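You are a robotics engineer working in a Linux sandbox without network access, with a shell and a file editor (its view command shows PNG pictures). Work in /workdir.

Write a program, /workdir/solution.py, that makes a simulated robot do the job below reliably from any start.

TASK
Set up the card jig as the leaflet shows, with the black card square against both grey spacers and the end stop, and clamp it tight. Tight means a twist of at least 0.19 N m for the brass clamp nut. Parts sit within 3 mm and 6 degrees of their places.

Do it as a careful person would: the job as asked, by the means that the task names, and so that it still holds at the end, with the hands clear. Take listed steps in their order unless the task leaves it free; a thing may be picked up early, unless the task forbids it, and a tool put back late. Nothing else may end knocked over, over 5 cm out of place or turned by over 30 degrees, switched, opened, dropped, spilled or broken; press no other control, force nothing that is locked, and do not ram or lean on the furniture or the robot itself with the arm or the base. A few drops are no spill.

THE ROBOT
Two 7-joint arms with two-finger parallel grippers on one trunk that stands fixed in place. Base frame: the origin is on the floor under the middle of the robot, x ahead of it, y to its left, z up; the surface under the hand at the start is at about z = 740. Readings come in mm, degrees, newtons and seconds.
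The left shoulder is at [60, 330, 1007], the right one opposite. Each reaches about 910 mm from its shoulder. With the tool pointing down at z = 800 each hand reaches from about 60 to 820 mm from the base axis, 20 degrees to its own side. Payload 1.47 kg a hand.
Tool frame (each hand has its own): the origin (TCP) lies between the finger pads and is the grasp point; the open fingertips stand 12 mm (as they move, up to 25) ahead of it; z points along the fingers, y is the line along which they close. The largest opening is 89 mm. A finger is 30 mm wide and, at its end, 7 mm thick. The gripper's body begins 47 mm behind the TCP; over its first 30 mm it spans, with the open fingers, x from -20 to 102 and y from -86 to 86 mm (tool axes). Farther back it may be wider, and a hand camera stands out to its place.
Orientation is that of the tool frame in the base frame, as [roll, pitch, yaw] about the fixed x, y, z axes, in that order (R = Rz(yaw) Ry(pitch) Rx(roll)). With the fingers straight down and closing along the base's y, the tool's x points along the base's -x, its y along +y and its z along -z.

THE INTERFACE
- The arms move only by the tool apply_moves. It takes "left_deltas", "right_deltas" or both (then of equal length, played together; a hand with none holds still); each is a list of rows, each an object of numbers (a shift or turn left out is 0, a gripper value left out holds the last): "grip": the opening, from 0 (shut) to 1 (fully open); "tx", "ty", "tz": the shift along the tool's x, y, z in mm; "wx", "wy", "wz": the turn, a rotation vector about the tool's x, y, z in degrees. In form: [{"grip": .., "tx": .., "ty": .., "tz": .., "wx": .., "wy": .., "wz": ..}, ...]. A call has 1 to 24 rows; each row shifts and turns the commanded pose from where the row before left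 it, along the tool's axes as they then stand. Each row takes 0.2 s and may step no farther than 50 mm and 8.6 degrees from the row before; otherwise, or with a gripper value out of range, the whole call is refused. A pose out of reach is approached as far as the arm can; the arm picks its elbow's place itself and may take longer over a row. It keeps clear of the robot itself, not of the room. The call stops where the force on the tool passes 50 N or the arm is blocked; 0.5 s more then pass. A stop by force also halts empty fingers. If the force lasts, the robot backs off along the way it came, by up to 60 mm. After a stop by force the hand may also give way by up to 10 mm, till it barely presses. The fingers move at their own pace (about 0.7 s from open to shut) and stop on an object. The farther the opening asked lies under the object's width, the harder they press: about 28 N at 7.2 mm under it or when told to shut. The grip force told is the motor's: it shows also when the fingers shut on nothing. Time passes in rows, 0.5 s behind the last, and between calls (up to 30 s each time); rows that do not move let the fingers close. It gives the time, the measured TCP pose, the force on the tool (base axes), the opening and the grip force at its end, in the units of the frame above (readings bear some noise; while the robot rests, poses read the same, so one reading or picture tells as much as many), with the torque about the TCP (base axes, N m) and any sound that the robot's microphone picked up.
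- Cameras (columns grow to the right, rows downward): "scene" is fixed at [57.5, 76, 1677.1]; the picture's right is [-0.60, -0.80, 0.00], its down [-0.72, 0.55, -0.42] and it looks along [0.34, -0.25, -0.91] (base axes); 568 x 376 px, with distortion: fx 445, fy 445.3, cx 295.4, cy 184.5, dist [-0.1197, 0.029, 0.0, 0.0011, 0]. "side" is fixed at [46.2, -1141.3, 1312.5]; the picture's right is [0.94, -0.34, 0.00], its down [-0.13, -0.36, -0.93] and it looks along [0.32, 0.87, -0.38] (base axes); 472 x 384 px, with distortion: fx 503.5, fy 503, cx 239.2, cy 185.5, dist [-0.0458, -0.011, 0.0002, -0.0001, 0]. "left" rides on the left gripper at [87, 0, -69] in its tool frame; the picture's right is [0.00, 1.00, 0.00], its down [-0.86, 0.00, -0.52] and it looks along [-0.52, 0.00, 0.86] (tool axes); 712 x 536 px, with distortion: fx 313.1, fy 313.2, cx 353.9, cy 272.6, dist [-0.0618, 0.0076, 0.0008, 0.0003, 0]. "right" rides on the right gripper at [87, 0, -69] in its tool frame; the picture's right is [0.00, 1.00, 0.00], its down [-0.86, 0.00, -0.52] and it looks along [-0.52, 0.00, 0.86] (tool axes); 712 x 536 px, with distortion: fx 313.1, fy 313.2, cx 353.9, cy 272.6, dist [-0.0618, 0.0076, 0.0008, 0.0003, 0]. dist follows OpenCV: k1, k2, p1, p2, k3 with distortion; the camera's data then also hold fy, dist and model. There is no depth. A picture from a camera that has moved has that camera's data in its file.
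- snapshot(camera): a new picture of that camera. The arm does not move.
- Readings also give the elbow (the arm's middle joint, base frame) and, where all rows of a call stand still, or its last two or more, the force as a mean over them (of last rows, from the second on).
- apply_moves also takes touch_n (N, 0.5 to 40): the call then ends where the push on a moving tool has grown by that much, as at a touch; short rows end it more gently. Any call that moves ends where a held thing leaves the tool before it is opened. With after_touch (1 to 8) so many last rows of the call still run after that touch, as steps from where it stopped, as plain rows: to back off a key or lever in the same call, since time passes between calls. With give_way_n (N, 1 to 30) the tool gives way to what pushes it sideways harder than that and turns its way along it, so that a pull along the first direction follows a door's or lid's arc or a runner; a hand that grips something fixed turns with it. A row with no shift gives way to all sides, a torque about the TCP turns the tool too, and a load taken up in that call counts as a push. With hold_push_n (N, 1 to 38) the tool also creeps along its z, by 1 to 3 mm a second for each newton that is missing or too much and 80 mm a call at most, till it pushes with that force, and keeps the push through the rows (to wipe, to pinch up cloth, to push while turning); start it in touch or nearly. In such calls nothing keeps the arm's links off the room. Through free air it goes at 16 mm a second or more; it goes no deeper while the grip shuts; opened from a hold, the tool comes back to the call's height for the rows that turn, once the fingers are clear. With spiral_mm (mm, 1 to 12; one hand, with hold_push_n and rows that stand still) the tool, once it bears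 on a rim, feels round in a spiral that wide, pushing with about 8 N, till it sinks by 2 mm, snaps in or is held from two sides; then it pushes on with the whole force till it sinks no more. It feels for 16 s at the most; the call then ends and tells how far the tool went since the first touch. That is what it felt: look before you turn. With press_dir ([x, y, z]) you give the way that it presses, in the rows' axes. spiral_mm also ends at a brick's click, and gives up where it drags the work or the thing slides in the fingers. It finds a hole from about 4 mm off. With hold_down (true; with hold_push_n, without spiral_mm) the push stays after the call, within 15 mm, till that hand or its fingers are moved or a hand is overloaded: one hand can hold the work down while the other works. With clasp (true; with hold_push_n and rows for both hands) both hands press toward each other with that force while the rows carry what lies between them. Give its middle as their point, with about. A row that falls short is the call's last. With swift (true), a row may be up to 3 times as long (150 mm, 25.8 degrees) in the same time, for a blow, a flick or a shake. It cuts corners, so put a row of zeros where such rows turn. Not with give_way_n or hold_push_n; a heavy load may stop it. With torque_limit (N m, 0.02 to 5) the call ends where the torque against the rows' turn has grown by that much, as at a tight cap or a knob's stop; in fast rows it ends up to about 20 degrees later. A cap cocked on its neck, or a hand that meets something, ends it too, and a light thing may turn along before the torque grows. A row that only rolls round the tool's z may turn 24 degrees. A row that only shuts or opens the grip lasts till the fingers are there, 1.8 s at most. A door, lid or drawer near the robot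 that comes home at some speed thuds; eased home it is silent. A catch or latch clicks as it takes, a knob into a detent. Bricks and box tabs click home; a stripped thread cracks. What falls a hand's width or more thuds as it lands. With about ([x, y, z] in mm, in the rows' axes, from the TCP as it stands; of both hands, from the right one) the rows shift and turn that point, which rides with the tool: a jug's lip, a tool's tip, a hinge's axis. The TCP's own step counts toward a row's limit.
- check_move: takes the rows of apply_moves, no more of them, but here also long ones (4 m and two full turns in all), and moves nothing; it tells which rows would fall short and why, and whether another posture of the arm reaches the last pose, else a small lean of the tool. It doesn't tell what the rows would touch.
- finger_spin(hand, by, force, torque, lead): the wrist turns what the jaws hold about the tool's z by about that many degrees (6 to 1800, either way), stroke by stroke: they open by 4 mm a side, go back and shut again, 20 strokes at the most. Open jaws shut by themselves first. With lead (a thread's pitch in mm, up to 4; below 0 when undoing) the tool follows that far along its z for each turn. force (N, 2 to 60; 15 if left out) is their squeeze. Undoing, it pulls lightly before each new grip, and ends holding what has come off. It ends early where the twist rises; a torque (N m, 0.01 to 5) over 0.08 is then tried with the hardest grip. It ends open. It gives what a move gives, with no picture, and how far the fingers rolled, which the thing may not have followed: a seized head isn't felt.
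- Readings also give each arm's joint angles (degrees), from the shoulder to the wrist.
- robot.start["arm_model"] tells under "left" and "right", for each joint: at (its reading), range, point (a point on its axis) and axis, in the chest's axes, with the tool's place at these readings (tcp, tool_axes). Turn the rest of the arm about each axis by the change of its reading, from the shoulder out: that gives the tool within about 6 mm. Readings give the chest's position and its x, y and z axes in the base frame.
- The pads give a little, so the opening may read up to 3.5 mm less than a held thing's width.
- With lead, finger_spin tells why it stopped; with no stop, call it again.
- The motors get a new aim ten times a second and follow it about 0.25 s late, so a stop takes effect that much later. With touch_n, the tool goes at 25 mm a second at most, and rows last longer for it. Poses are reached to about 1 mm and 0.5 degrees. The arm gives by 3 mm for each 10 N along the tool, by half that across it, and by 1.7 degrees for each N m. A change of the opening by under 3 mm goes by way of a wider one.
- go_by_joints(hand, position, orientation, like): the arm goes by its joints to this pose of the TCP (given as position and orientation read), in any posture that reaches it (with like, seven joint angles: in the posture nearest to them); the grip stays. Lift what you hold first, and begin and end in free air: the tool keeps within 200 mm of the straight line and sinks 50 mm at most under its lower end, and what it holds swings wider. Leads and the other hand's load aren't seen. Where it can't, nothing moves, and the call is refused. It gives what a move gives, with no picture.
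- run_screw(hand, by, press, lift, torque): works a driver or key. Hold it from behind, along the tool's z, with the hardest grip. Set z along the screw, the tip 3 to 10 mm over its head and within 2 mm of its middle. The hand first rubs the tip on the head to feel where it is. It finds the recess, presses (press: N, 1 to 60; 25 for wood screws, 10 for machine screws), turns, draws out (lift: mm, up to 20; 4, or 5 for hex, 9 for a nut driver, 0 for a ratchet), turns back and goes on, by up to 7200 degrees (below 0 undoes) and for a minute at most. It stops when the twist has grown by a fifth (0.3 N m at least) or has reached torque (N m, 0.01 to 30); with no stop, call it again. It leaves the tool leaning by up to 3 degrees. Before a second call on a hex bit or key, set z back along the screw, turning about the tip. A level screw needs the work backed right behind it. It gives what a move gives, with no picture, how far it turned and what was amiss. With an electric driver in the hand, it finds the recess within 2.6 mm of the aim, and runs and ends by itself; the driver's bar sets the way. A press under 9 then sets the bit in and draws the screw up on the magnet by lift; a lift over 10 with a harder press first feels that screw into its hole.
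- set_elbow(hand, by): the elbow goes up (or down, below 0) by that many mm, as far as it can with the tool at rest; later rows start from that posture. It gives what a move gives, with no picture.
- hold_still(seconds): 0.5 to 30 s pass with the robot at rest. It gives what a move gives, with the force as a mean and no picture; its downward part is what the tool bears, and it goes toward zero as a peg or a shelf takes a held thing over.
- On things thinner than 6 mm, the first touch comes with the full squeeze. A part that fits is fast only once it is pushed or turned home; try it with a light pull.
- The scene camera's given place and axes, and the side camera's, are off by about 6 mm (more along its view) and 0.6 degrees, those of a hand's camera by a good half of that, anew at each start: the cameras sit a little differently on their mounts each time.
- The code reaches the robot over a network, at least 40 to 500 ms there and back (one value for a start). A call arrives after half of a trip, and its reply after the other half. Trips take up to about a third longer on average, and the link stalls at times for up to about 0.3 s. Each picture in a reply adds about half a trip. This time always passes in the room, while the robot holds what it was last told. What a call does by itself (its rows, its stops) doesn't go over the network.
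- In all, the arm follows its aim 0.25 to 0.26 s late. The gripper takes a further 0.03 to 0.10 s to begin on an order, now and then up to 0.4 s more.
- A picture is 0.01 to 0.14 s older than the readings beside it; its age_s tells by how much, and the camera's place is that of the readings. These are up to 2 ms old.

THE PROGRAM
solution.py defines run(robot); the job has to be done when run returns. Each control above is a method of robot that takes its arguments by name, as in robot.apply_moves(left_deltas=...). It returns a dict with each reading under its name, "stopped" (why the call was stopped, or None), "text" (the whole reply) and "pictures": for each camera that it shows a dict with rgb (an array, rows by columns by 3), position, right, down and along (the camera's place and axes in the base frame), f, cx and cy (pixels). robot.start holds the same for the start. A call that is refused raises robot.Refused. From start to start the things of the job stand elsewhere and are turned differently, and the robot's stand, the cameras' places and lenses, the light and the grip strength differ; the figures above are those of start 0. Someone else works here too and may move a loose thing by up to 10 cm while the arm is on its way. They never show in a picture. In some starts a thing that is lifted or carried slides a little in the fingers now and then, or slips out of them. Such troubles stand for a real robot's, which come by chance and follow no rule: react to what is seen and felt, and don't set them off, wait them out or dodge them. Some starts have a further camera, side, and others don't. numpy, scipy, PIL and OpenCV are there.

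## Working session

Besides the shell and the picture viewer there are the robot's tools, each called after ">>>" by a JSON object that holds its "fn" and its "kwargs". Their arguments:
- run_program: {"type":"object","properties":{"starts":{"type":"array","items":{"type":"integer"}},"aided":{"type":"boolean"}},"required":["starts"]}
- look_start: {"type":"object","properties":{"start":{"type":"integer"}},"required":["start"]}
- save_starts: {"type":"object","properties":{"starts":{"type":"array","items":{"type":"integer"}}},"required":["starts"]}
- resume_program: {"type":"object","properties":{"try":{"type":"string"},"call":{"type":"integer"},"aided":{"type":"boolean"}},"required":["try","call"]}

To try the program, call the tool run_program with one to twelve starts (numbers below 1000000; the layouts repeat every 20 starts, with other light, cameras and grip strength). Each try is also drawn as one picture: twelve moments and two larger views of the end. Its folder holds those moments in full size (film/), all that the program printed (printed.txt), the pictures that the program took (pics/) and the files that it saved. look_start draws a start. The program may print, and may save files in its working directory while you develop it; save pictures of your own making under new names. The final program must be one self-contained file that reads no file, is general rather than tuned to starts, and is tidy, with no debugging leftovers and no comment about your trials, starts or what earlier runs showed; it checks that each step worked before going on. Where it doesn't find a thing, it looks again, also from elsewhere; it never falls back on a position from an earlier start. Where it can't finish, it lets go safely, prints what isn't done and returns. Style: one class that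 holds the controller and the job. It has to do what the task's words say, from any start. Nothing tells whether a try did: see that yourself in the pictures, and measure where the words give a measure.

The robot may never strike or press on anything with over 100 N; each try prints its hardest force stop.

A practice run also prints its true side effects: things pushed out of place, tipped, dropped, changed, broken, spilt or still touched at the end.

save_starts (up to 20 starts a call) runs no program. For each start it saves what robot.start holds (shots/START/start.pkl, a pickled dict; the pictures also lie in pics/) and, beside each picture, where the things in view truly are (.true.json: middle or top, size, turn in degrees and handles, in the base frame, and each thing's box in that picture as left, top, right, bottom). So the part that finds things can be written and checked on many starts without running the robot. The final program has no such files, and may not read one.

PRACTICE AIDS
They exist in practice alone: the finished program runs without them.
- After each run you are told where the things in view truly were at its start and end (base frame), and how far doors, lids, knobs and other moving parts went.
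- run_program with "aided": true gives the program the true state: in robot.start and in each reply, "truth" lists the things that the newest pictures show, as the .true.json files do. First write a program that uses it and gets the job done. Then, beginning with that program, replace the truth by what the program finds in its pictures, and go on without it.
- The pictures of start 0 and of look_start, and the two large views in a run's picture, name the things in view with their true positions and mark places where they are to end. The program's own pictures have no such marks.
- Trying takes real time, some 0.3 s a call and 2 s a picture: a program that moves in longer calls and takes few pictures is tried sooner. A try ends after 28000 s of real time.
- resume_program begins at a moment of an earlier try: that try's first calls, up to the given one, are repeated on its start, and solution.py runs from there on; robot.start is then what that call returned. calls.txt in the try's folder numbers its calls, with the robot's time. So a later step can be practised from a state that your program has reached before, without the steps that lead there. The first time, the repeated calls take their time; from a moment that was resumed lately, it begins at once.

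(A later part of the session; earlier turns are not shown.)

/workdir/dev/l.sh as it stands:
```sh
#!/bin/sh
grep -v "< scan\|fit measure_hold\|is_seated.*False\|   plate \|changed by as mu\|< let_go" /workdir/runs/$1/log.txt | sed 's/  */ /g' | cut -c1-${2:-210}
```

>>> {"fn": "run_program", "kwargs": {"starts": [117,104,106,107,108,109,111,112,113,114,115,116], "aided": true}}

```text
start 117: the program ran to its end; ended at 1281 s after 430 calls; force stops 0; side effects: none; picture: runs/023_start117/film.png
truly, at the start (base frame, mm): riser block middle [309.0, -53.0, 754.0], turned -88.0 degrees; end stop middle [302.0, -329.0, 758.0], turned 32.0 degrees; grey spacer middle [514.0, 183.0, 748.0], turned -51.0 degrees; grey spacer middle [496.0, 57.0, 748.0], turned -81.0 degrees; metal card middle [413.0, -55.0, 760.0], turned -90.0 degrees; toe clamp middle [483.0, -352.0, 749.0], turned -158.0 degrees; brass clamp nut middle [407.0, -345.0, 755.0], turned 75.0 degrees; cup stem middle [405.0, 95.0, 770.0], turned -90.0 degrees; hose fitting middle [405.0, 35.0, 765.0], turned -90.0 degrees; flange disc middle [315.0, 50.0, 752.0], turned -80.0 degrees; jig plate middle [372.0, -201.0, 771.0], turned -90.0 degrees; guide bush middle [297.0, 135.0, 758.0], turned -90.0 degrees; card jig board middle [365.0, -205.0, 751.0], turned -90.0 degrees; card jig leaflet middle [643.0, -202.0, 864.0], turned -87.0 degrees; suction cup middle [297.0, 195.0, 759.0], turned -90.0 degrees; flange stand middle [387.0, 238.0, 787.0], turned -90.0 degrees
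truly, at the end (base frame, mm): riser block middle [369.0, -193.0, 766.0], turned -90.0 degrees; end stop middle [423.0, -193.0, 770.0], turned -90.0 degrees; grey spacer middle [342.0, -150.0, 768.0], turned -119.0 degrees; grey spacer middle [398.0, -151.0, 768.0], turned -10.0 degrees; metal card middle [371.0, -192.0, 772.0], turned -90.0 degrees; toe clamp middle [370.0, -246.0, 770.0], turned -90.0 degrees; brass clamp nut middle [370.0, -243.0, 788.0], turned 92.0 degrees; steel flange nut middle [297.0, 315.0, 755.0], turned -90.0 degrees; suction arm middle [362.0, 403.0, 761.0], turned 0.0 degrees; flange stand middle [387.0, 238.0, 787.0], turned -90.0 degrees; steel flange nut middle [297.0, 255.0, 755.0], turned -90.0 degrees; suction cup middle [297.0, 195.0, 759.0], turned -90.0 degrees; suction head board middle [365.0, 225.0, 755.0], turned -90.0 degrees; guide bush middle [297.0, 135.0, 758.0], turned -90.0 degrees; cup stem middle [405.0, 95.0, 770.0], turned -90.0 degrees; suction head leaflet middle [357.0, 636.0, 851.0], turned -90.0 degrees
truly, parts that move: amber laser shield slides from 0 (shut) to 165 (open) mm: 165 at the start, 165 to 165 on the way, 165 at the end
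The end stop slipped out of the fingers.
The black card slipped out of the fingers.
The toe clamp slipped out of the fingers.
The toe clamp slipped out of the fingers.
The card is square and clamped tight.
SUMMARY seated 7 plate [0. 0. 0. 0. 0. 0.]

start 104: the program ran to its end; ended at 1679 s after 506 calls; force stops 0; side effects: jig nut on the floor; picture: runs/023_start104/film.png
truly, at the start (base frame, mm): riser block middle [339.0, -8.0, 754.0], turned -170.0 degrees; end stop middle [336.0, -269.0, 758.0], turned 150.0 degrees; grey spacer middle [512.0, 137.0, 748.0], turned 18.0 degrees; grey spacer middle [515.0, 62.0, 748.0], turned 13.0 degrees; metal card middle [413.0, -5.0, 760.0], turned -90.0 degrees; toe clamp middle [508.0, -257.0, 745.0], turned -104.0 degrees; brass clamp nut middle [283.0, -284.0, 755.0], turned -14.0 degrees; cup stem middle [405.0, 145.0, 770.0], turned -90.0 degrees; hose fitting middle [405.0, 85.0, 765.0], turned -90.0 degrees; guide bush middle [297.0, 185.0, 758.0], turned -90.0 degrees; flange disc middle [315.0, 100.0, 752.0], turned -80.0 degrees; flange stand middle [387.0, 288.0, 787.0], turned -90.0 degrees; suction cup middle [297.0, 245.0, 759.0], turned -90.0 degrees; suction head board middle [365.0, 275.0, 755.0], turned -90.0 degrees; metal card middle [619.0, 141.0, 742.0], turned -90.0 degrees; metal card middle [618.0, 140.0, 740.0], turned -90.0 degrees
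truly, at the end (base frame, mm): riser block middle [370.0, -144.0, 766.0], turned 90.0 degrees; end stop middle [423.0, -144.0, 770.0], turned -90.0 degrees; grey spacer middle [342.0, -101.0, 768.0], turned -51.0 degrees; grey spacer middle [398.0, -101.0, 768.0], turned 90.0 degrees; metal card middle [371.0, -142.0, 772.0], turned 90.0 degrees; toe clamp middle [370.0, -197.0, 770.0], turned -90.0 degrees; brass clamp nut middle [373.0, -119.0, 7.0], turned 105.0 degrees; flange stand middle [387.0, 288.0, 787.0], turned -90.0 degrees; steel flange nut middle [297.0, 305.0, 755.0], turned -90.0 degrees; steel flange nut middle [297.0, 365.0, 755.0], turned -90.0 degrees; suction cup middle [297.0, 245.0, 759.0], turned -90.0 degrees; suction head board middle [365.0, 275.0, 755.0], turned -90.0 degrees; suction arm middle [362.0, 453.0, 761.0], turned 0.0 degrees; guide bush middle [297.0, 185.0, 758.0], turned -90.0 degrees; cup stem middle [405.0, 145.0, 770.0], turned -90.0 degrees; flange disc middle [315.0, 100.0, 752.0], turned -80.0 degrees
truly, parts that move: amber laser shield slides from 0 (shut) to 165 (open) mm: 165 at the start, 165 to 165 on the way, 165 at the end
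The end stop slipped out of the fingers.
The black card slipped out of the fingers.
The brass nut slipped out of the fingers.
Not finished: the brass nut was not found. Still to do: brass nut, clamping.
SUMMARY seated 6 plate [-0.  -0.1  0.   0.   0.  -0. ]

start 106: the program ran to its end; ended at 1157 s after 316 calls; force stops 0; side effects: none; picture: runs/023_start106/film.png
truly, at the start (base frame, mm): riser block middle [637.0, 49.0, 750.0], turned 179.0 degrees; end stop middle [524.0, -119.0, 758.0], turned 145.0 degrees; grey spacer middle [656.0, 336.0, 748.0], turned -143.0 degrees; grey spacer middle [666.0, 256.0, 748.0], turned 176.0 degrees; metal card middle [563.0, 145.0, 760.0], turned -90.0 degrees; toe clamp middle [636.0, -63.0, 745.0], turned -89.0 degrees; brass clamp nut middle [592.0, -153.0, 755.0], turned -33.0 degrees; guide bush middle [447.0, 335.0, 758.0], turned -90.0 degrees; suction cup middle [447.0, 395.0, 759.0], turned -90.0 degrees; cup stem middle [555.0, 295.0, 770.0], turned -90.0 degrees; flange disc middle [465.0, 250.0, 752.0], turned -80.0 degrees; hose fitting middle [555.0, 235.0, 765.0], turned -90.0 degrees; steel flange nut middle [447.0, 455.0, 755.0], turned -90.0 degrees; suction head board middle [515.0, 425.0, 755.0], turned -90.0 degrees; flange stand middle [537.0, 438.0, 787.0], turned -90.0 degrees; jig plate middle [523.0, -1.0, 771.0], turned -90.0 degrees
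truly, at the end (base frame, mm): riser block middle [521.0, 6.0, 766.0], turned 90.0 degrees; end stop middle [573.0, 7.0, 770.0], turned -90.0 degrees; grey spacer middle [492.0, 49.0, 768.0], turned 131.0 degrees; grey spacer middle [548.0, 49.0, 768.0], turned -108.0 degrees; metal card middle [521.0, 8.0, 772.0], turned -90.0 degrees; toe clamp middle [520.0, -46.0, 770.0], turned -90.0 degrees; brass clamp nut middle [520.0, -43.0, 788.0], turned -23.0 degrees; suction cup middle [447.0, 395.0, 759.0], turned -90.0 degrees; guide bush middle [447.0, 335.0, 758.0], turned -90.0 degrees; steel flange nut middle [447.0, 455.0, 755.0], turned -90.0 degrees; flange disc middle [465.0, 250.0, 752.0], turned -80.0 degrees; suction head board middle [515.0, 425.0, 755.0], turned -90.0 degrees; flange stand middle [537.0, 438.0, 787.0], turned -90.0 degrees; cup stem middle [555.0, 295.0, 770.0], turned -90.0 degrees; hose fitting middle [555.0, 235.0, 765.0], turned -90.0 degrees
truly, parts that move: amber laser shield slides from 0 (shut) to 165 (open) mm: 165 at the start, 165 to 165 on the way, 165 at the end
The end stop slipped out of the fingers.
The black card slipped out of the fingers.
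The toe clamp slipped out of the fingers.
The card is square and clamped tight.
SUMMARY seated 7 plate [0. 0. 0. 0. 0. 0.]

start 107: the program ran to its end; ended at 1072 s after 359 calls; force stops 0; side effects: none; picture: runs/023_start107/film.png
truly, at the start (base frame, mm): riser block middle [409.0, -3.0, 754.0], turned -88.0 degrees; end stop middle [484.0, -273.0, 758.0], turned -166.0 degrees; grey spacer middle [615.0, 172.0, 748.0], turned -121.0 degrees; grey spacer middle [611.0, 67.0, 748.0], turned -5.0 degrees; metal card middle [513.0, -5.0, 760.0], turned -90.0 degrees; toe clamp middle [601.0, -253.0, 745.0], turned 108.0 degrees; brass clamp nut middle [366.0, -316.0, 755.0], turned -52.0 degrees; jig plate middle [472.0, -151.0, 771.0], turned -90.0 degrees; card jig board middle [465.0, -155.0, 751.0], turned -90.0 degrees; guide bush middle [397.0, 185.0, 758.0], turned -90.0 degrees; flange disc middle [415.0, 100.0, 752.0], turned -80.0 degrees; cup stem middle [505.0, 145.0, 770.0], turned -90.0 degrees; hose fitting middle [505.0, 85.0, 765.0], turned -90.0 degrees; suction cup middle [397.0, 245.0, 759.0], turned -90.0 degrees; steel flange nut middle [397.0, 305.0, 755.0], turned -90.0 degrees; suction head board middle [465.0, 275.0, 755.0], turned -90.0 degrees
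truly, at the end (base frame, mm): riser block middle [470.0, -143.0, 766.0], turned -89.0 degrees; end stop middle [523.0, -143.0, 770.0], turned -90.0 degrees; grey spacer middle [442.0, -100.0, 768.0], turned 166.0 degrees; grey spacer middle [499.0, -101.0, 768.0], turned 69.0 degrees; metal card middle [470.0, -142.0, 772.0], turned -90.0 degrees; toe clamp middle [470.0, -196.0, 770.0], turned -90.0 degrees; brass clamp nut middle [469.0, -193.0, 788.0], turned -101.0 degrees; steel flange nut middle [397.0, 305.0, 755.0], turned -90.0 degrees; steel flange nut middle [397.0, 365.0, 755.0], turned -90.0 degrees; suction cup middle [397.0, 245.0, 759.0], turned -90.0 degrees; flange stand middle [487.0, 288.0, 787.0], turned -90.0 degrees; guide bush middle [397.0, 185.0, 758.0], turned -90.0 degrees; suction arm middle [462.0, 453.0, 761.0], turned 0.0 degrees; suction head board middle [465.0, 275.0, 755.0], turned -90.0 degrees; cup stem middle [505.0, 145.0, 770.0], turned -90.0 degrees; flange disc middle [415.0, 100.0, 752.0], turned -80.0 degrees
The end stop slipped out of the fingers.
The toe clamp slipped out of the fingers.
The toe clamp slipped out of the fingers.
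The brass nut slipped out of the fingers.
The card is square and clamped tight.
SUMMARY seated 7 plate [0. 0. 0. 0. 0. 0.]

start 108: the program ran to its end; ended at 1268 s after 477 calls; force stops 0; side effects: none; picture: runs/023_start108/film.png
truly, at the start (base frame, mm): riser block middle [309.0, 47.0, 754.0], turned -88.0 degrees; end stop middle [387.0, -254.0, 758.0], turned -12.0 degrees; grey spacer middle [520.0, 265.0, 748.0], turned 127.0 degrees; grey spacer middle [507.0, 98.0, 748.0], turned -153.0 degrees; metal card middle [413.0, 45.0, 760.0], turned -90.0 degrees; toe clamp middle [469.0, -268.0, 749.0], turned 125.0 degrees; brass clamp nut middle [502.0, -144.0, 747.0], turned -141.0 degrees; cup stem middle [405.0, 195.0, 770.0], turned -90.0 degrees; hose fitting middle [405.0, 135.0, 765.0], turned -90.0 degrees; jig plate middle [372.0, -101.0, 771.0], turned -90.0 degrees; card jig leaflet middle [635.0, -105.0, 864.0], turned -90.0 degrees; card jig board middle [365.0, -105.0, 751.0], turned -90.0 degrees; flange disc middle [315.0, 150.0, 752.0], turned -80.0 degrees; guide bush middle [297.0, 235.0, 758.0], turned -90.0 degrees; suction cup middle [297.0, 295.0, 759.0], turned -90.0 degrees; flange stand middle [387.0, 338.0, 787.0], turned -90.0 degrees
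truly, at the end (base frame, mm): riser block middle [370.0, -94.0, 766.0], turned -90.0 degrees; end stop middle [423.0, -94.0, 770.0], turned -90.0 degrees; grey spacer middle [342.0, -51.0, 768.0], turned 34.0 degrees; grey spacer middle [398.0, -52.0, 768.0], turned -64.0 degrees; metal card middle [371.0, -98.0, 772.0], turned -90.0 degrees; toe clamp middle [370.0, -147.0, 770.0], turned -91.0 degrees; brass clamp nut middle [370.0, -143.0, 794.0], turned 63.0 degrees; flange stand middle [387.0, 338.0, 787.0], turned -90.0 degrees; suction cup middle [297.0, 295.0, 759.0], turned -90.0 degrees; steel flange nut middle [297.0, 355.0, 755.0], turned -90.0 degrees; guide bush middle [297.0, 235.0, 758.0], turned -90.0 degrees; suction head board middle [365.0, 325.0, 755.0], turned -90.0 degrees; cup stem middle [405.0, 195.0, 770.0], turned -90.0 degrees; flange disc middle [315.0, 150.0, 752.0], turned -80.0 degrees; hose fitting middle [405.0, 135.0, 765.0], turned -90.0 degrees; metal card middle [619.0, 191.0, 742.0], turned -90.0 degrees
truly, parts that move: amber laser shield slides from 0 (shut) to 165 (open) mm: 165 at the start, 165 to 165 on the way, 165 at the end
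The end stop slipped out of the fingers.
The black card slipped out of the fingers.
The toe clamp slipped out of the fingers.
The toe clamp slipped out of the fingers.
The brass nut slipped out of the fingers.
The brass nut slipped out of the fingers.
Not finished: the card is no longer seen on the riser. Still to do: clamping.
SUMMARY seated 7 plate [0. 0. 0. 0. 0. 0.]

start 109: the program ran to its end; ended at 1027 s after 360 calls; force stops 0; side effects: none; picture: runs/023_start109/film.png
truly, at the start (base frame, mm): riser block middle [340.0, 48.0, 754.0], turned 14.0 degrees; end stop middle [268.0, -268.0, 758.0], turned 85.0 degrees; grey spacer middle [513.0, 130.0, 748.0], turned 4.0 degrees; grey spacer middle [500.0, 80.0, 748.0], turned -22.0 degrees; metal card middle [413.0, 45.0, 760.0], turned -90.0 degrees; toe clamp middle [330.0, -245.0, 753.0], turned 51.0 degrees; brass clamp nut middle [268.0, -108.0, 755.0], turned -158.0 degrees; cup stem middle [405.0, 195.0, 770.0], turned -90.0 degrees; hose fitting middle [405.0, 135.0, 765.0], turned -90.0 degrees; jig plate middle [372.0, -101.0, 771.0], turned -90.0 degrees; guide bush middle [297.0, 235.0, 758.0], turned -90.0 degrees; flange disc middle [315.0, 150.0, 752.0], turned -80.0 degrees; card jig board middle [365.0, -105.0, 751.0], turned -90.0 degrees; flange stand middle [387.0, 338.0, 787.0], turned -90.0 degrees; suction cup middle [297.0, 295.0, 759.0], turned -90.0 degrees; suction head board middle [365.0, 325.0, 755.0], turned -90.0 degrees
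truly, at the end (base frame, mm): riser block middle [370.0, -93.0, 766.0], turned -90.0 degrees; end stop middle [423.0, -93.0, 770.0], turned -90.0 degrees; grey spacer middle [343.0, -51.0, 768.0], turned -72.0 degrees; grey spacer middle [398.0, -50.0, 768.0], turned 52.0 degrees; metal card middle [371.0, -92.0, 772.0], turned -90.0 degrees; toe clamp middle [370.0, -147.0, 770.0], turned -91.0 degrees; brass clamp nut middle [343.0, -135.0, 767.0], turned -121.0 degrees; flange stand middle [387.0, 338.0, 787.0], turned -90.0 degrees; suction cup middle [297.0, 295.0, 759.0], turned -90.0 degrees; steel flange nut middle [297.0, 355.0, 755.0], turned -90.0 degrees; guide bush middle [297.0, 235.0, 758.0], turned -90.0 degrees; steel flange nut middle [297.0, 415.0, 755.0], turned -90.0 degrees; suction head board middle [365.0, 325.0, 755.0], turned -90.0 degrees; cup stem middle [405.0, 195.0, 770.0], turned -90.0 degrees; suction arm middle [362.0, 503.0, 761.0], turned 0.0 degrees; flange disc middle [315.0, 150.0, 752.0], turned -80.0 degrees
The end stop slipped out of the fingers.
The black card slipped out of the fingers.
The toe clamp slipped out of the fingers.
The toe clamp slipped out of the fingers.
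The brass nut slipped out of the fingers.
The brass nut slipped out of the fingers.
Not finished: the fingers cannot get at the brass nut. Still to do: brass nut, clamping.
SUMMARY seated 6 plate [0. 0. 0. 0. 0. 0.]

start 111: the program ran to its end; ended at 1085 s after 357 calls; force stops 0; side effects: none; picture: runs/023_start111/film.png
truly, at the start (base frame, mm): riser block middle [544.0, 86.0, 751.0], turned 83.0 degrees; end stop middle [360.0, -145.0, 758.0], turned 125.0 degrees; grey spacer middle [558.0, 433.0, 748.0], turned -117.0 degrees; grey spacer middle [562.0, 238.0, 748.0], turned 131.0 degrees; metal card middle [463.0, 145.0, 760.0], turned -90.0 degrees; toe clamp middle [537.0, -145.0, 745.0], turned 82.0 degrees; brass clamp nut middle [320.0, 21.0, 755.0], turned -40.0 degrees; cup stem middle [455.0, 295.0, 770.0], turned -90.0 degrees; flange stand middle [437.0, 438.0, 787.0], turned -90.0 degrees; suction cup middle [347.0, 395.0, 759.0], turned -90.0 degrees; guide bush middle [347.0, 335.0, 758.0], turned -90.0 degrees; suction head board middle [415.0, 425.0, 755.0], turned -90.0 degrees; hose fitting middle [455.0, 235.0, 765.0], turned -90.0 degrees; jig plate middle [423.0, 0.0, 771.0], turned -90.0 degrees; steel flange nut middle [347.0, 455.0, 755.0], turned -90.0 degrees; card jig board middle [415.0, -5.0, 751.0], turned -90.0 degrees
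truly, at the end (base frame, mm): riser block middle [420.0, 7.0, 766.0], turned 90.0 degrees; end stop middle [473.0, 6.0, 770.0], turned 89.0 degrees; grey spacer middle [392.0, 49.0, 768.0], turned 143.0 degrees; grey spacer middle [448.0, 49.0, 768.0], turned -91.0 degrees; metal card middle [421.0, 8.0, 772.0], turned -91.0 degrees; toe clamp middle [420.0, -46.0, 770.0], turned -90.0 degrees; brass clamp nut middle [420.0, -43.0, 788.0], turned -105.0 degrees; suction cup middle [347.0, 395.0, 759.0], turned -90.0 degrees; guide bush middle [347.0, 335.0, 758.0], turned -90.0 degrees; steel flange nut middle [347.0, 455.0, 755.0], turned -90.0 degrees; cup stem middle [455.0, 295.0, 770.0], turned -90.0 degrees; flange stand middle [437.0, 438.0, 787.0], turned -90.0 degrees; suction head board middle [415.0, 425.0, 755.0], turned -90.0 degrees; flange disc middle [365.0, 250.0, 752.0], turned -80.0 degrees; steel flange nut middle [347.0, 515.0, 755.0], turned -90.0 degrees; hose fitting middle [455.0, 235.0, 765.0], turned -90.0 degrees
truly, parts that move: amber laser shield slides from 0 (shut) to 165 (open) mm: 165 at the start, 165 to 165 on the way, 165 at the end
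The end stop slipped out of the fingers.
The black card slipped out of the fingers.
The toe clamp slipped out of the fingers.
The toe clamp slipped out of the fingers.
The brass nut slipped out of the fingers.
The card is square and clamped tight.
SUMMARY seated 7 plate [0. 0. 0. 0. 0. 0.]

start 112: the program ran to its end; ended at 1516 s after 535 calls; force stops 0; side effects: none; picture: runs/023_start112/film.png
truly, at the start (base frame, mm): riser block middle [486.0, 48.0, 754.0], turned -18.0 degrees; end stop middle [488.0, -227.0, 758.0], turned 135.0 degrees; grey spacer middle [710.0, 192.0, 748.0], turned -14.0 degrees; grey spacer middle [702.0, 142.0, 748.0], turned -10.0 degrees; metal card middle [613.0, 45.0, 760.0], turned -90.0 degrees; toe clamp middle [710.0, -269.0, 751.0], turned -125.0 degrees; brass clamp nut middle [701.0, -56.0, 747.0], turned -179.0 degrees; guide bush middle [497.0, 235.0, 758.0], turned -90.0 degrees; suction cup middle [497.0, 295.0, 759.0], turned -90.0 degrees; flange disc middle [515.0, 150.0, 752.0], turned -80.0 degrees; steel flange nut middle [497.0, 355.0, 755.0], turned -90.0 degrees; cup stem middle [605.0, 195.0, 770.0], turned -90.0 degrees; jig plate middle [572.0, -101.0, 771.0], turned -90.0 degrees; card jig board middle [565.0, -105.0, 751.0], turned -90.0 degrees; hose fitting middle [605.0, 135.0, 765.0], turned -90.0 degrees; suction head board middle [565.0, 325.0, 755.0], turned -90.0 degrees
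truly, at the end (base frame, mm): riser block middle [570.0, -93.0, 766.0], turned -89.0 degrees; end stop middle [623.0, -93.0, 770.0], turned 90.0 degrees; grey spacer middle [542.0, -52.0, 768.0], turned -91.0 degrees; grey spacer middle [598.0, -51.0, 768.0], turned 73.0 degrees; metal card middle [569.0, -106.0, 772.0], turned -87.0 degrees; toe clamp middle [570.0, -146.0, 770.0], turned -88.0 degrees; brass clamp nut middle [522.0, 41.0, 755.0], turned -36.0 degrees; suction cup middle [497.0, 295.0, 759.0], turned -90.0 degrees; steel flange nut middle [497.0, 355.0, 755.0], turned -90.0 degrees; guide bush middle [497.0, 235.0, 758.0], turned -90.0 degrees; steel flange nut middle [497.0, 415.0, 755.0], turned -90.0 degrees; flange stand middle [587.0, 338.0, 787.0], turned -90.0 degrees; suction head board middle [565.0, 325.0, 755.0], turned -90.0 degrees; flange disc middle [515.0, 150.0, 752.0], turned -80.0 degrees; suction arm middle [562.0, 503.0, 761.0], turned 0.0 degrees; cup stem middle [605.0, 195.0, 770.0], turned -90.0 degrees
The riser block slipped out of the fingers.
The end stop slipped out of the fingers.
The black card slipped out of the fingers.
The toe clamp slipped out of the fingers.
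The toe clamp slipped out of the fingers.
The brass nut slipped out of the fingers.
The brass nut slipped out of the fingers.
Not finished: the brass nut could not be put in its place. Still to do: brass nut, clamping.
SUMMARY seated 6 plate [0. 0. 0. 0. 0. 0.]

start 113: the program ran to its end; ended at 1774 s after 668 calls; force stops 0; side effects: none; picture: runs/023_start113/film.png
truly, at the start (base frame, mm): riser block middle [359.0, 47.0, 754.0], turned -88.0 degrees; end stop middle [403.0, -218.0, 758.0], turned 16.0 degrees; grey spacer middle [561.0, 206.0, 748.0], turned 17.0 degrees; grey spacer middle [551.0, 104.0, 748.0], turned -154.0 degrees; metal card middle [463.0, 45.0, 760.0], turned -90.0 degrees; toe clamp middle [467.0, -233.0, 759.0], turned 101.0 degrees; brass clamp nut middle [557.0, -142.0, 747.0], turned 68.0 degrees; jig plate middle [422.0, -101.0, 771.0], turned -90.0 degrees; card jig board middle [415.0, -105.0, 751.0], turned -90.0 degrees; card jig leaflet middle [685.0, -105.0, 864.0], turned -90.0 degrees; cup stem middle [455.0, 195.0, 770.0], turned -90.0 degrees; hose fitting middle [455.0, 135.0, 765.0], turned -90.0 degrees; flange disc middle [365.0, 150.0, 752.0], turned -80.0 degrees; guide bush middle [347.0, 235.0, 758.0], turned -90.0 degrees; suction cup middle [347.0, 295.0, 759.0], turned -90.0 degrees; suction head board middle [415.0, 325.0, 755.0], turned -90.0 degrees
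truly, at the end (base frame, mm): riser block middle [421.0, -93.0, 766.0], turned -90.0 degrees; end stop middle [473.0, -93.0, 770.0], turned -90.0 degrees; grey spacer middle [392.0, -50.0, 768.0], turned -72.0 degrees; grey spacer middle [448.0, -50.0, 768.0], turned -72.0 degrees; metal card middle [421.0, -98.0, 772.0], turned -90.0 degrees; toe clamp middle [421.0, -146.0, 770.0], turned -90.0 degrees; brass clamp nut middle [372.0, 40.0, 755.0], turned -42.0 degrees; suction cup middle [347.0, 295.0, 759.0], turned -90.0 degrees; steel flange nut middle [347.0, 355.0, 755.0], turned -90.0 degrees; guide bush middle [347.0, 235.0, 758.0], turned -90.0 degrees; steel flange nut middle [347.0, 415.0, 755.0], turned -90.0 degrees; flange stand middle [437.0, 338.0, 787.0], turned -90.0 degrees; suction head board middle [415.0, 325.0, 755.0], turned -90.0 degrees; cup stem middle [455.0, 195.0, 770.0], turned -90.0 degrees; suction arm middle [412.0, 503.0, 761.0], turned 0.0 degrees; flange disc middle [365.0, 150.0, 752.0], turned -80.0 degrees
The end stop slipped out of the fingers.
The black card slipped out of the fingers.
The toe clamp slipped out of the fingers.
The toe clamp slipped out of the fingers.
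The brass nut slipped out of the fingers.
The brass nut slipped out of the fingers.
Not finished: the brass nut could not be put in its place. Still to do: brass nut, clamping.
SUMMARY seated 6 plate [0. 0. 0. 0. 0. 0.]

start 114: the program ran to its end; ended at 1733 s after 538 calls; force stops 0; side effects: none; picture: runs/023_start114/film.png
truly, at the start (base frame, mm): riser block middle [430.0, -50.0, 754.0], turned 59.0 degrees; end stop middle [460.0, -345.0, 758.0], turned -95.0 degrees; grey spacer middle [608.0, 125.0, 748.0], turned -32.0 degrees; grey spacer middle [606.0, 60.0, 748.0], turned -19.0 degrees; metal card middle [513.0, -55.0, 760.0], turned -90.0 degrees; toe clamp middle [574.0, -345.0, 749.0], turned -124.0 degrees; brass clamp nut middle [586.0, -257.0, 747.0], turned 12.0 degrees; cup stem middle [505.0, 95.0, 770.0], turned -90.0 degrees; guide bush middle [397.0, 135.0, 758.0], turned -90.0 degrees; suction cup middle [397.0, 195.0, 759.0], turned -90.0 degrees; hose fitting middle [505.0, 35.0, 765.0], turned -90.0 degrees; flange stand middle [487.0, 238.0, 787.0], turned -90.0 degrees; flange disc middle [415.0, 50.0, 752.0], turned -80.0 degrees; suction head board middle [465.0, 225.0, 755.0], turned -90.0 degrees; steel flange nut middle [397.0, 255.0, 755.0], turned -90.0 degrees; jig plate middle [472.0, -201.0, 771.0], turned -90.0 degrees
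truly, at the end (base frame, mm): riser block middle [470.0, -193.0, 766.0], turned 90.0 degrees; end stop middle [522.0, -194.0, 770.0], turned -91.0 degrees; grey spacer middle [442.0, -150.0, 768.0], turned -113.0 degrees; grey spacer middle [498.0, -151.0, 768.0], turned 93.0 degrees; metal card middle [470.0, -192.0, 772.0], turned 89.0 degrees; toe clamp middle [470.0, -246.0, 770.0], turned -90.0 degrees; brass clamp nut middle [470.0, -243.0, 788.0], turned -176.0 degrees; steel flange nut middle [397.0, 315.0, 755.0], turned -90.0 degrees; steel flange nut middle [397.0, 255.0, 755.0], turned -90.0 degrees; suction arm middle [462.0, 403.0, 761.0], turned 0.0 degrees; suction cup middle [397.0, 195.0, 759.0], turned -90.0 degrees; flange stand middle [487.0, 238.0, 787.0], turned -90.0 degrees; suction head board middle [465.0, 225.0, 755.0], turned -90.0 degrees; guide bush middle [397.0, 135.0, 758.0], turned -90.0 degrees; cup stem middle [505.0, 95.0, 770.0], turned -90.0 degrees; suction head leaflet middle [457.0, 636.0, 851.0], turned -90.0 degrees
The end stop slipped out of the fingers.
The black card slipped out of the fingers.
The black card slipped out of the fingers.
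The toe clamp slipped out of the fingers.
The toe clamp slipped out of the fingers.
The toe clamp slipped out of the fingers.
The brass nut slipped out of the fingers.
The brass nut slipped out of the fingers.
The card is square and clamped tight.
SUMMARY seated 7 plate [0. 0. 0. 0. 0. 0.]

start 115: the program ran to its end; ended at 1500 s after 487 calls; force stops 0; side effects: none; picture: runs/023_start115/film.png
truly, at the start (base frame, mm): riser block middle [459.0, 47.0, 754.0], turned -88.0 degrees; end stop middle [518.0, -252.0, 758.0], turned 71.0 degrees; grey spacer middle [648.0, 227.0, 748.0], turned 9.0 degrees; grey spacer middle [653.0, 102.0, 748.0], turned 138.0 degrees; metal card middle [563.0, 45.0, 760.0], turned -90.0 degrees; toe clamp middle [645.0, -110.0, 745.0], turned -69.0 degrees; brass clamp nut middle [425.0, -146.0, 755.0], turned -1.0 degrees; jig plate middle [522.0, -101.0, 771.0], turned -90.0 degrees; card jig board middle [515.0, -105.0, 751.0], turned -90.0 degrees; guide bush middle [447.0, 235.0, 758.0], turned -90.0 degrees; flange disc middle [465.0, 150.0, 752.0], turned -80.0 degrees; suction cup middle [447.0, 295.0, 759.0], turned -90.0 degrees; cup stem middle [555.0, 195.0, 770.0], turned -90.0 degrees; hose fitting middle [555.0, 135.0, 765.0], turned -90.0 degrees; card jig leaflet middle [785.0, -105.0, 864.0], turned -90.0 degrees; steel flange nut middle [447.0, 355.0, 755.0], turned -90.0 degrees
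truly, at the end (base frame, mm): riser block middle [520.0, -93.0, 766.0], turned -90.0 degrees; end stop middle [573.0, -93.0, 770.0], turned 90.0 degrees; grey spacer middle [492.0, -51.0, 768.0], turned -17.0 degrees; grey spacer middle [548.0, -51.0, 768.0], turned -141.0 degrees; metal card middle [520.0, -92.0, 772.0], turned -90.0 degrees; toe clamp middle [520.0, -146.0, 770.0], turned -91.0 degrees; brass clamp nut middle [520.0, -143.0, 788.0], turned 111.0 degrees; suction cup middle [447.0, 295.0, 759.0], turned -90.0 degrees; steel flange nut middle [447.0, 355.0, 755.0], turned -90.0 degrees; guide bush middle [447.0, 235.0, 758.0], turned -90.0 degrees; steel flange nut middle [447.0, 415.0, 755.0], turned -90.0 degrees; flange stand middle [537.0, 338.0, 787.0], turned -90.0 degrees; suction head board middle [515.0, 325.0, 755.0], turned -90.0 degrees; flange disc middle [465.0, 150.0, 752.0], turned -80.0 degrees; suction arm middle [512.0, 503.0, 761.0], turned 0.0 degrees; cup stem middle [555.0, 195.0, 770.0], turned -90.0 degrees
The riser block slipped out of the fingers.
The grey spacer slipped out of the fingers.
The end stop slipped out of the fingers.
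The black card slipped out of the fingers.
The toe clamp slipped out of the fingers.
The toe clamp slipped out of the fingers.
The brass nut slipped out of the fingers.
The brass nut slipped out of the fingers.
The card is square and clamped tight.
SUMMARY seated 7 plate [0. 0. 0. 0. 0. 0.]

start 116: the program ran to its end; ended at 1452 s after 465 calls; force stops 0; side effects: none; picture: runs/023_start116/film.png
truly, at the start (base frame, mm): riser block middle [438.0, 40.0, 754.0], turned -88.0 degrees; end stop middle [460.0, -245.0, 758.0], turned -95.0 degrees; grey spacer middle [618.0, 200.0, 748.0], turned 168.0 degrees; grey spacer middle [604.0, 58.0, 748.0], turned -88.0 degrees; metal card middle [513.0, 45.0, 760.0], turned -90.0 degrees; toe clamp middle [574.0, -270.0, 749.0], turned 114.0 degrees; brass clamp nut middle [367.0, -160.0, 755.0], turned -127.0 degrees; cup stem middle [505.0, 195.0, 770.0], turned -90.0 degrees; hose fitting middle [505.0, 135.0, 765.0], turned -90.0 degrees; guide bush middle [397.0, 235.0, 758.0], turned -90.0 degrees; flange disc middle [415.0, 150.0, 752.0], turned -80.0 degrees; suction cup middle [397.0, 295.0, 759.0], turned -90.0 degrees; flange stand middle [487.0, 338.0, 787.0], turned -90.0 degrees; jig plate middle [472.0, -101.0, 771.0], turned -90.0 degrees; suction head board middle [465.0, 325.0, 755.0], turned -90.0 degrees; card jig board middle [465.0, -105.0, 751.0], turned -90.0 degrees
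truly, at the end (base frame, mm): riser block middle [470.0, -93.0, 766.0], turned -90.0 degrees; end stop middle [523.0, -93.0, 770.0], turned -90.0 degrees; grey spacer middle [442.0, -50.0, 768.0], turned 97.0 degrees; grey spacer middle [498.0, -51.0, 768.0], turned -5.0 degrees; metal card middle [471.0, -92.0, 772.0], turned -90.0 degrees; toe clamp middle [470.0, -146.0, 770.0], turned -91.0 degrees; brass clamp nut middle [470.0, -143.0, 788.0], turned -37.0 degrees; suction cup middle [397.0, 295.0, 759.0], turned -90.0 degrees; steel flange nut middle [397.0, 355.0, 755.0], turned -90.0 degrees; guide bush middle [397.0, 235.0, 758.0], turned -90.0 degrees; steel flange nut middle [397.0, 415.0, 755.0], turned -90.0 degrees; flange stand middle [487.0, 338.0, 787.0], turned -90.0 degrees; suction head board middle [465.0, 325.0, 755.0], turned -90.0 degrees; cup stem middle [505.0, 195.0, 770.0], turned -90.0 degrees; suction arm middle [462.0, 503.0, 761.0], turned 0.0 degrees; flange disc middle [415.0, 150.0, 752.0], turned -80.0 degrees
The end stop slipped out of the fingers.
The black card slipped out of the fingers.
The toe clamp slipped out of the fingers.
The toe clamp slipped out of the fingers.
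The brass nut slipped out of the fingers.
The brass nut slipped out of the fingers.
The card is square and clamped tight.
SUMMARY seated 7 plate [0. 0. 0. 0. 0. 0.]
```

```bash
cd /workdir
cat dev/o2 | cut -c1-200; dev/l.sh 023_start112 250 | sed -n '/toe clamp is in/,$p' | grep -v "fit take\|go_by\|> rearr\|< rearr\|give_up" | head -60
```

```text
013_start49_011_card [] FALSE [(([ 72., 131., -9.]), 19)]
013_start50_011_card [] FALSE [(([ 63., 161., -5.]), 4)]
013_start50_026_clamp [] FALSE [(([ 81., -160., 21.]), 89)]
013_start54_006_card [] FALSE [(([ 63., 130., -5.]), 6), (([ 19., 128., 3.]), 20), (([ 22., 161., -2.]), 18)]
013_start55_006_card [] FALSE [(([ 22., 130., -6.]), 20), (([ 0., 132., -3.]), 9)]
013_start57_043_clamp [] FALSE [(([-45., 138., 18.]), 91)]
019_start60_074_stop [] FALSE [(([ 32., 136., 4.]), 85)]
019_start61_013_clamp [] FALSE [(([ 52., -174., -8.]), 16)]
019_start61_044_spacer MISS [(([123., 170., -13.]), 0)] FALSE [(([127., 171., -15.]), 24)]
019_start61_046_spacer [] FALSE [(([34., 10., 27.]), 66)]
019_start61_072_card [] FALSE [(([ 36., -42., 23.]), 10)]
019_start61_077_card [] FALSE [(([-3., 36., -0.]), 0)]
019_start62_026_card [] FALSE [(([ 42., -45., 13.]), 10)]
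019_start62_026_spacer [] FALSE [(([ 36., 311., 5.]), 99)]
019_start62_027_card [] FALSE [(([25., 10., 11.]), 0)]
019_start62_035_spacer [] FALSE [(([170., 126., -6.]), 102)]
019_start62_050_card [] FALSE [(([-3., 56., 13.]), 26)]
019_start62_059_card [] FALSE [(([25., 13., 14.]), 0)]
019_start62_063_card [] FALSE [(([26., 13., 14.]), 0)]
019_start63_027_spacer MISS [(([124., 166., -5.]), 90)] []
019_start65_042_stop [] FALSE [(([ 95., -122., 3.]), 33)]
019_start67_014_block MISS [(([-5., 7., 6.]), 0)] []
019_start67_015_block MISS [(([-5., 7., 6.]), 0)] []
019_start67_016_block MISS [(([-5., 7., 6.]), 0)] []
019_start67_039_spacer MISS [(([145., 323., -13.]), 0)] FALSE [(([146., 321., -13.]), 20)]
019_start68_023_nut [] FALSE [(([ 35., 318., -8.]), 170)]
019_start70_038_stop MISS [(([ 7., -90., 13.]), 47)] []
019_start70_039_clamp [] FALSE [(([ 61., -135., 11.]), 11)]
019_start70_039_stop MISS [(([ 7., -90., 13.]), 47)] []
019_start70_040_card [] FALSE [(([ 38., 136., 28.]), 36)]
019_start70_075_nut MISS [(([-54., 12., 11.]), 64)] []
019_start70_090_nut [] FALSE [(([ 42., 243., -5.]), 180)]
019_start77_027_spacer [] FALSE [(([136., 372., 1.]), 45), (([-22., 360., 2.]), 90)]
019_start77_065_card [] FALSE [(([-17., 5., 35.]), 2)]
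019_start77_114_nut [] FALSE [(([ -6., -69., 8.]), 91)]
019_start77_116_nut [] FALSE [(([ -6., -69., 12.]), 90)]
020_start80_080_nut [] FALSE [(([ 46., 311., -5.]), 180)]
020_start84_050_nut [] FALSE [(([ 8., 144., 1.]), 70), (([ 67., 140., 1.]), 90)]
{('grey spacer', False): [10, 11, 2], ('toe clamp', False): [6, 6, 0], ('toe clamp', True): [9, 9, 0], ('brass clamp nut', False): [4, 4, 1], ('metal card', False): [3, 3, 3], ('riser block', False): 
{('metal card', False): [9, 9, 7], ('toe clamp', True): [9, 9, 2], ('brass clamp nut', False): [7, 7, 0], ('grey spacer', False): [6, 7, 1], ('toe clamp', False): [3, 3, 2], ('riser block', True): [11
The toe clamp is in its place.
[1018 c333] < inspect brass nut [128.8 44.7 -13.3 0. 0. 0. ] -> ([128.5 44.2 -13. -0. 0. 0.5], (view, view))
[1018 c333] < plan [128.5 44.2 -13. -0. 0. 0.5] seating -> {part=brass nut hand=right room=7 held=[ 0. 0. 22.9 180. 0. 180. ] across=24.00 cost=2.96 pinch=False target=[ -2.5 -42.5 28. 0. 0. 60. ]}
[1033 c340] < take -> True held [ 0.2 0. 23.4 180. -0.1 -179.9] w 22.60
[1037 c342] DROPPED brass nut [118.6 37.6 29.7 0.1 -0.1 -23.6]
[1038 c343] !! travel failed right [ -2.4 -42.4 74.4 -180. 0.1 -119.9] at [118.4 37.7 52.9 179.9 0.2 156.7] (1.70, 60.20, 40.00, 61.10, -36.50, 69.80, -118.20) stretch 472.76 wrist 319.90
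[1038 c343] < push_on_pins -> False [118.4 37.8 29.5 0.1 -0.1 -23.4]
The brass nut slipped out of the fingers.
[1051 c351] < inspect brass nut [118.4 37.8 -13. 0.1 -0.1 -23.4] -> ([128.8 44.9 -13. -0. 0. 0.7], (view, view))
[1051 c351] < plan [128.8 44.9 -13. -0. 0. 0.7] seating -> {part=brass nut hand=right room=7 held=[ -7. 0. 22.9 180. 0. 180. ] across=24.00 cost=3.53 pinch=False target=[ -2.5 -42.5 28. 0. 0. -45. ]}
[1067 c358] < take -> True held [ -6.6 0. 22.3 180. -0. -179.6] w 23.00
[1071 c360] DROPPED brass nut [ -2.7 -41.8 49.9 0.1 0. -45.1]
[1073 c361] !! travel failed right [ -7.2 -37.9 73.3 -180. 0. 135.4] at [ -7.4 -37.3 72.4 179.9 0. 135.4] (-19.50, 30.70, 45.10, 109.40, -27.60, 51.20, -96.20) stretch 470.09 wrist 65.28
[1073 c361] < push_on_pins -> False [ -2.7 -41.9 50.1 0.1 0. -45. ]
The brass nut slipped out of the fingers.
[1090 c369] < inspect brass nut [ -2.7 -41.9 7. 0.1 0. -45. ] -> None
[1141 c384] < inspect brass nut [ 25.3 -33.2 11.2 50.9 12. -10.3] -> ([ 25.5 -33.1 11.1 49. 12.5 -8.7], (view, view))
[1141 c384] < plan [ 25.5 -33.1 11.1 49. 12.5 -8.7] righting -> None
[1141 c384] < plan [ 25.5 -33.1 11.1 49. 12.5 -8.7] moving -> None
[1141 c384] > push_clear brass nut [ 25.5 -33.1 11.1 49. 12.5 -8.7]
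[1167 c389] < push_clear -> None
[1183 c395] < inspect brass nut [ 31.9 -57.3 11.1 49. 12.5 -8.7] -> ([ 30.6 -55.6 11.9 90. -0. 14.7], (view, view))
[1183 c395] < plan [ 30.6 -55.6 11.9 90. -0. 14.7] righting -> None
[1183 c395] < plan [ 30.6 -55.6 11.9 90. -0. 14.7] moving -> {part=brass nut hand=right room=7 held=[ 4. 0. 20. -90. 0. -180.] across=14.00 cost=3.88 pinch=False target=[-50. 140. 3. 90. 0. 0.]}
[1201 c401] < take -> True held [ 4.6 0. 18.8 -90. -0.2 180. ] w 13.90
[1209 c405] < measure_hold -> True [ 3.9 0.3 19.6 -90. -0.2 -180. ] pic 85
[1228 c414] < inspect brass nut [-49.2 140.8 -5. 89.9 0.1 -0. ] -> ([-50.7 140.4 -0.1 90. 0. -0.3], (view, view))
[1228 c414] < plan [-50.7 140.4 -0.1 90. 0. -0.3] righting -> {part=brass nut hand=right room=7 held=[ -7. -0. 22.4 -102. 0. -90. ] across=24.00 cost=12.19 pinch=False target=[-50. 140. 0.4 10. 0. 180. ]}
[1252 c420] < take -> True held [ -6.8 0. 21.5 -101.8 -0.1 -90. ] w 24.00
[1265 c425] < measure_hold -> True [ -7.4 -0.1 21.7 -101.2 -0.1 -90. ] pic 89
[1276 c431] !! travel failed right [ 19.8 107.1 91.1 -180. -12. -171.3] at [-34.6 93. 54.1 179.5 -55.4 112.9] (8.50, 86.80, 28.20, 23.90, -153.50, -81.80, 73.70) stretch 610.56 wrist 23.53
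[1287 c436] !! travel failed right [ -12. 149.4 91.1 -180. -12. -166.5] at [-35.3 93.1 54.5 179.6 -55.4 112.9] (8.10, 85.80, 28.00, 25.90, -153.30, -81.10, 73.20) stretch 608.49 wrist 23.52
[1288 c438] < inspect brass nut [-49.2 140.5 -5. 11.5 0.3 179.9] -> ([-48.9 121.1 0. 90. 0. 0.8], (view, view))
[1288 c438] < plan [-48.9 121.1 0. 90. 0. 0.8] righting -> {part=brass nut hand=right room=7 held=[ -7. -0. 22.4 -102. 0. -90. ] across=24.00 cost=12.23 pinch=False target=[-50. 140. 0.4 10. 0. 180. ]}
[1304 c442] !! travel failed right [-48.6 102.9 51.8 180. 12. -89.2] at [-43.9 100.3 52.7 179.7 -17.6 0.5] (76.20, 84.70, -93.70, 79.60, -93.40, -77.00, 175.50) stretch 468.71 wrist 304.68
[1304 c442] < take -> False held [ -7. -0. 22.4 -102. 0. -90. ] w 37.90
[1311 c446] !! travel failed right [ 19.2 85.8 96.1 180. -12. -172.9] at [-15.7 89.4 75.5 179.3 -14.7 105.1] (37.00, 80.60, -74.60, 27.10, -93.20, -91.80, 86.30) stretch 600.03 wrist 23.50
[1321 c451] !! travel failed right [ -11.4 129. 96.1 -180. -12. -168. ] at [-18.6 88.5 76.4 179.2 -14.7 108.1] (36.70, 80.70, -74.40, 26.30, -93.30, -92.50, 83.80) stretch 597.92 wrist 23.49
[1323 c453] < inspect brass nut [-48.9 121.1 0. 90. 0. 0.8] -> ([-49.1 121.6 -0. 90. 0. 1. ], (view, view))
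[1323 c453] < plan [-49.1 121.6 -0. 90. 0. 1. ] righting -> {part=brass nut hand=left room=7 held=[ -7. -0. 22.4 -102. 0. -90. ] across=24.00 cost=13.23 pinch=False target=[-50. 140. 0.4 10. 0. 0. ]}
[1347 c461] < take -> True held [ -6.9 0. 23.4 -102. -0. -90. ] w 24.00
[1355 c465] < measure_hold -> True [ -6.7 -0. 23. -101.1 -0. -90. ] pic 95
[1378 c475] < inspect brass nut [-50.1 140.1 -5. 11.2 -0. -0.1] -> ([-50.3 142. -5.1 -0. 0. -0.4], (view, view))
[1378 c475] < plan [-50.3 142. -5.1 -0. 0. -0.4] seating -> {part=brass nut hand=right room=7 held=[ 0. 0. 22.9 180. 0. 180. ] across=24.00 cost=1.00 pinch=False target=[ -2.5 -42.5 28. 0. 0. 60. ]}
[1396 c480] !! travel failed right [ -50.3 142. 49.8 -180. -0. 179.6] at [-58.7 126. 57.2 179.7 0.8 177.9] (48.70, 83.60, -84.80, 27.10, -97.50, -92.50, 23.60) stretch 518.96 wrist 39.10
[1396 c480] < take -> False held [ 0. 0. 22.9 180. 0. 180. ] w 37.80
[1400 c483] !! travel failed right [ 18.8 108.9 91. 180. -12. -171.1] at [-58.5 122.9 59.3 179.6 0.2 178.4] (49.00, 83.30, -84.40, 28.60, -97.80, -92.90, 22.00) stretch 610.69 wrist 23.53
[1410 c488] !! travel failed right [ -13.1 151.1 91. -180. -12. -166.3] at [-58.5 122.8 59.3 179.6 0.2 178.4] (49.00, 83.30, -84.50, 28.60, -97.80, -92.90, 22.00) stretch 608.61 wrist 23.52
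[1412 c490] < inspect brass nut [-50.3 142. -5.1 -0. 0. -0.4] -> ([-49.7 142. -5. -0. 0. -1.6], (view, view))
[1412 c490] < plan [-49.7 142. -5. -0. 0. -1.6] seating -> {part=brass nut hand=right room=7 held=[ 0. 0. 22.9 180. -0. 135. ] across=24.00 cost=0.63 pinch=False target=[ -2.5 -42.5 28. 0. 0. 105. ]}
[1422 c493] !! travel failed right [ -49.7 142. 49.9 -180. 0. 133.4] at [-59.4 125.1 56.3 179.4 0.3 167.1] (50.70, 84.20, -87.90, 31.60, -94.50, -93.20, 31.80) stretch 519.39 wrist 85.27
[1422 c493] < take -> False held [ 0. 0. 22.9 180. -0. 135. ] w 38.40
[1426 c496] !! travel failed right [ 19.3 108.8 91. 180. -12. -171.2] at [-58. 122.5 58.7 179.3 0. 168.2] (49.10, 84.40, -88.80, 29.10, -93.20, -94.00, 31.60) stretch 611.11 wrist 23.53
[1436 c501] !! travel failed right [ -12.5 151. 91. 180. -12. -166.4] at [-58.2 121.7 59.6 179.1 -0.5 169.2] (48.80, 84.20, -88.50, 29.10, -93.10, -94.30, 30.40) stretch 609.03 wrist 23.52
[1438 c503] < inspect brass nut [-49.7 142. -5. -0. 0. -1.6] -> ([-49.6 142.2 -5. 0. 0. 0.1], (view, view))
[1438 c503] < plan [-49.6 142.2 -5. 0. 0. 0.1] seating -> {part=brass nut hand=right room=7 held=[ 0. 0. 22.9 -180. 0. -120. ] across=24.00 cost=1.00 pinch=False target=[ -2.5 -42.5 28. 0. 0. 0. ]}
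[1452 c507] !! travel failed right [ -49.6 142.2 49.9 180. -0. -119.9] at [ -67.1 121.1 54. -179.9 -1. 14.8] (59.20, 86.50, -94.30, 48.70, -89.60, -94.60, 175.50) stretch 519.64 wrist 338.54
[1452 c507] < take -> False held [ 0. 0. 22.9 -180. 0. -120. ] w 38.00
[1458 c510] !! travel failed right [ 19.5 109.1 91.1 -180. -12. -171.2] at [-36.5 113. 69. 180. -5.9 87.6] (47.00, 82.60, -86.40, 32.50, -91.40, -92.60, 107.00) stretch 611.37 wrist 23.53
[1468 c515] !! travel failed right [ -12.4 151.3 91.1 -180. -12. -166.3] at [-38.3 113. 70.4 179.9 -6.5 96.2] (44.80, 82.60, -85.90, 28.70, -90.70, -93.20, 100.20) stretch 609.30 wrist 23.52
```

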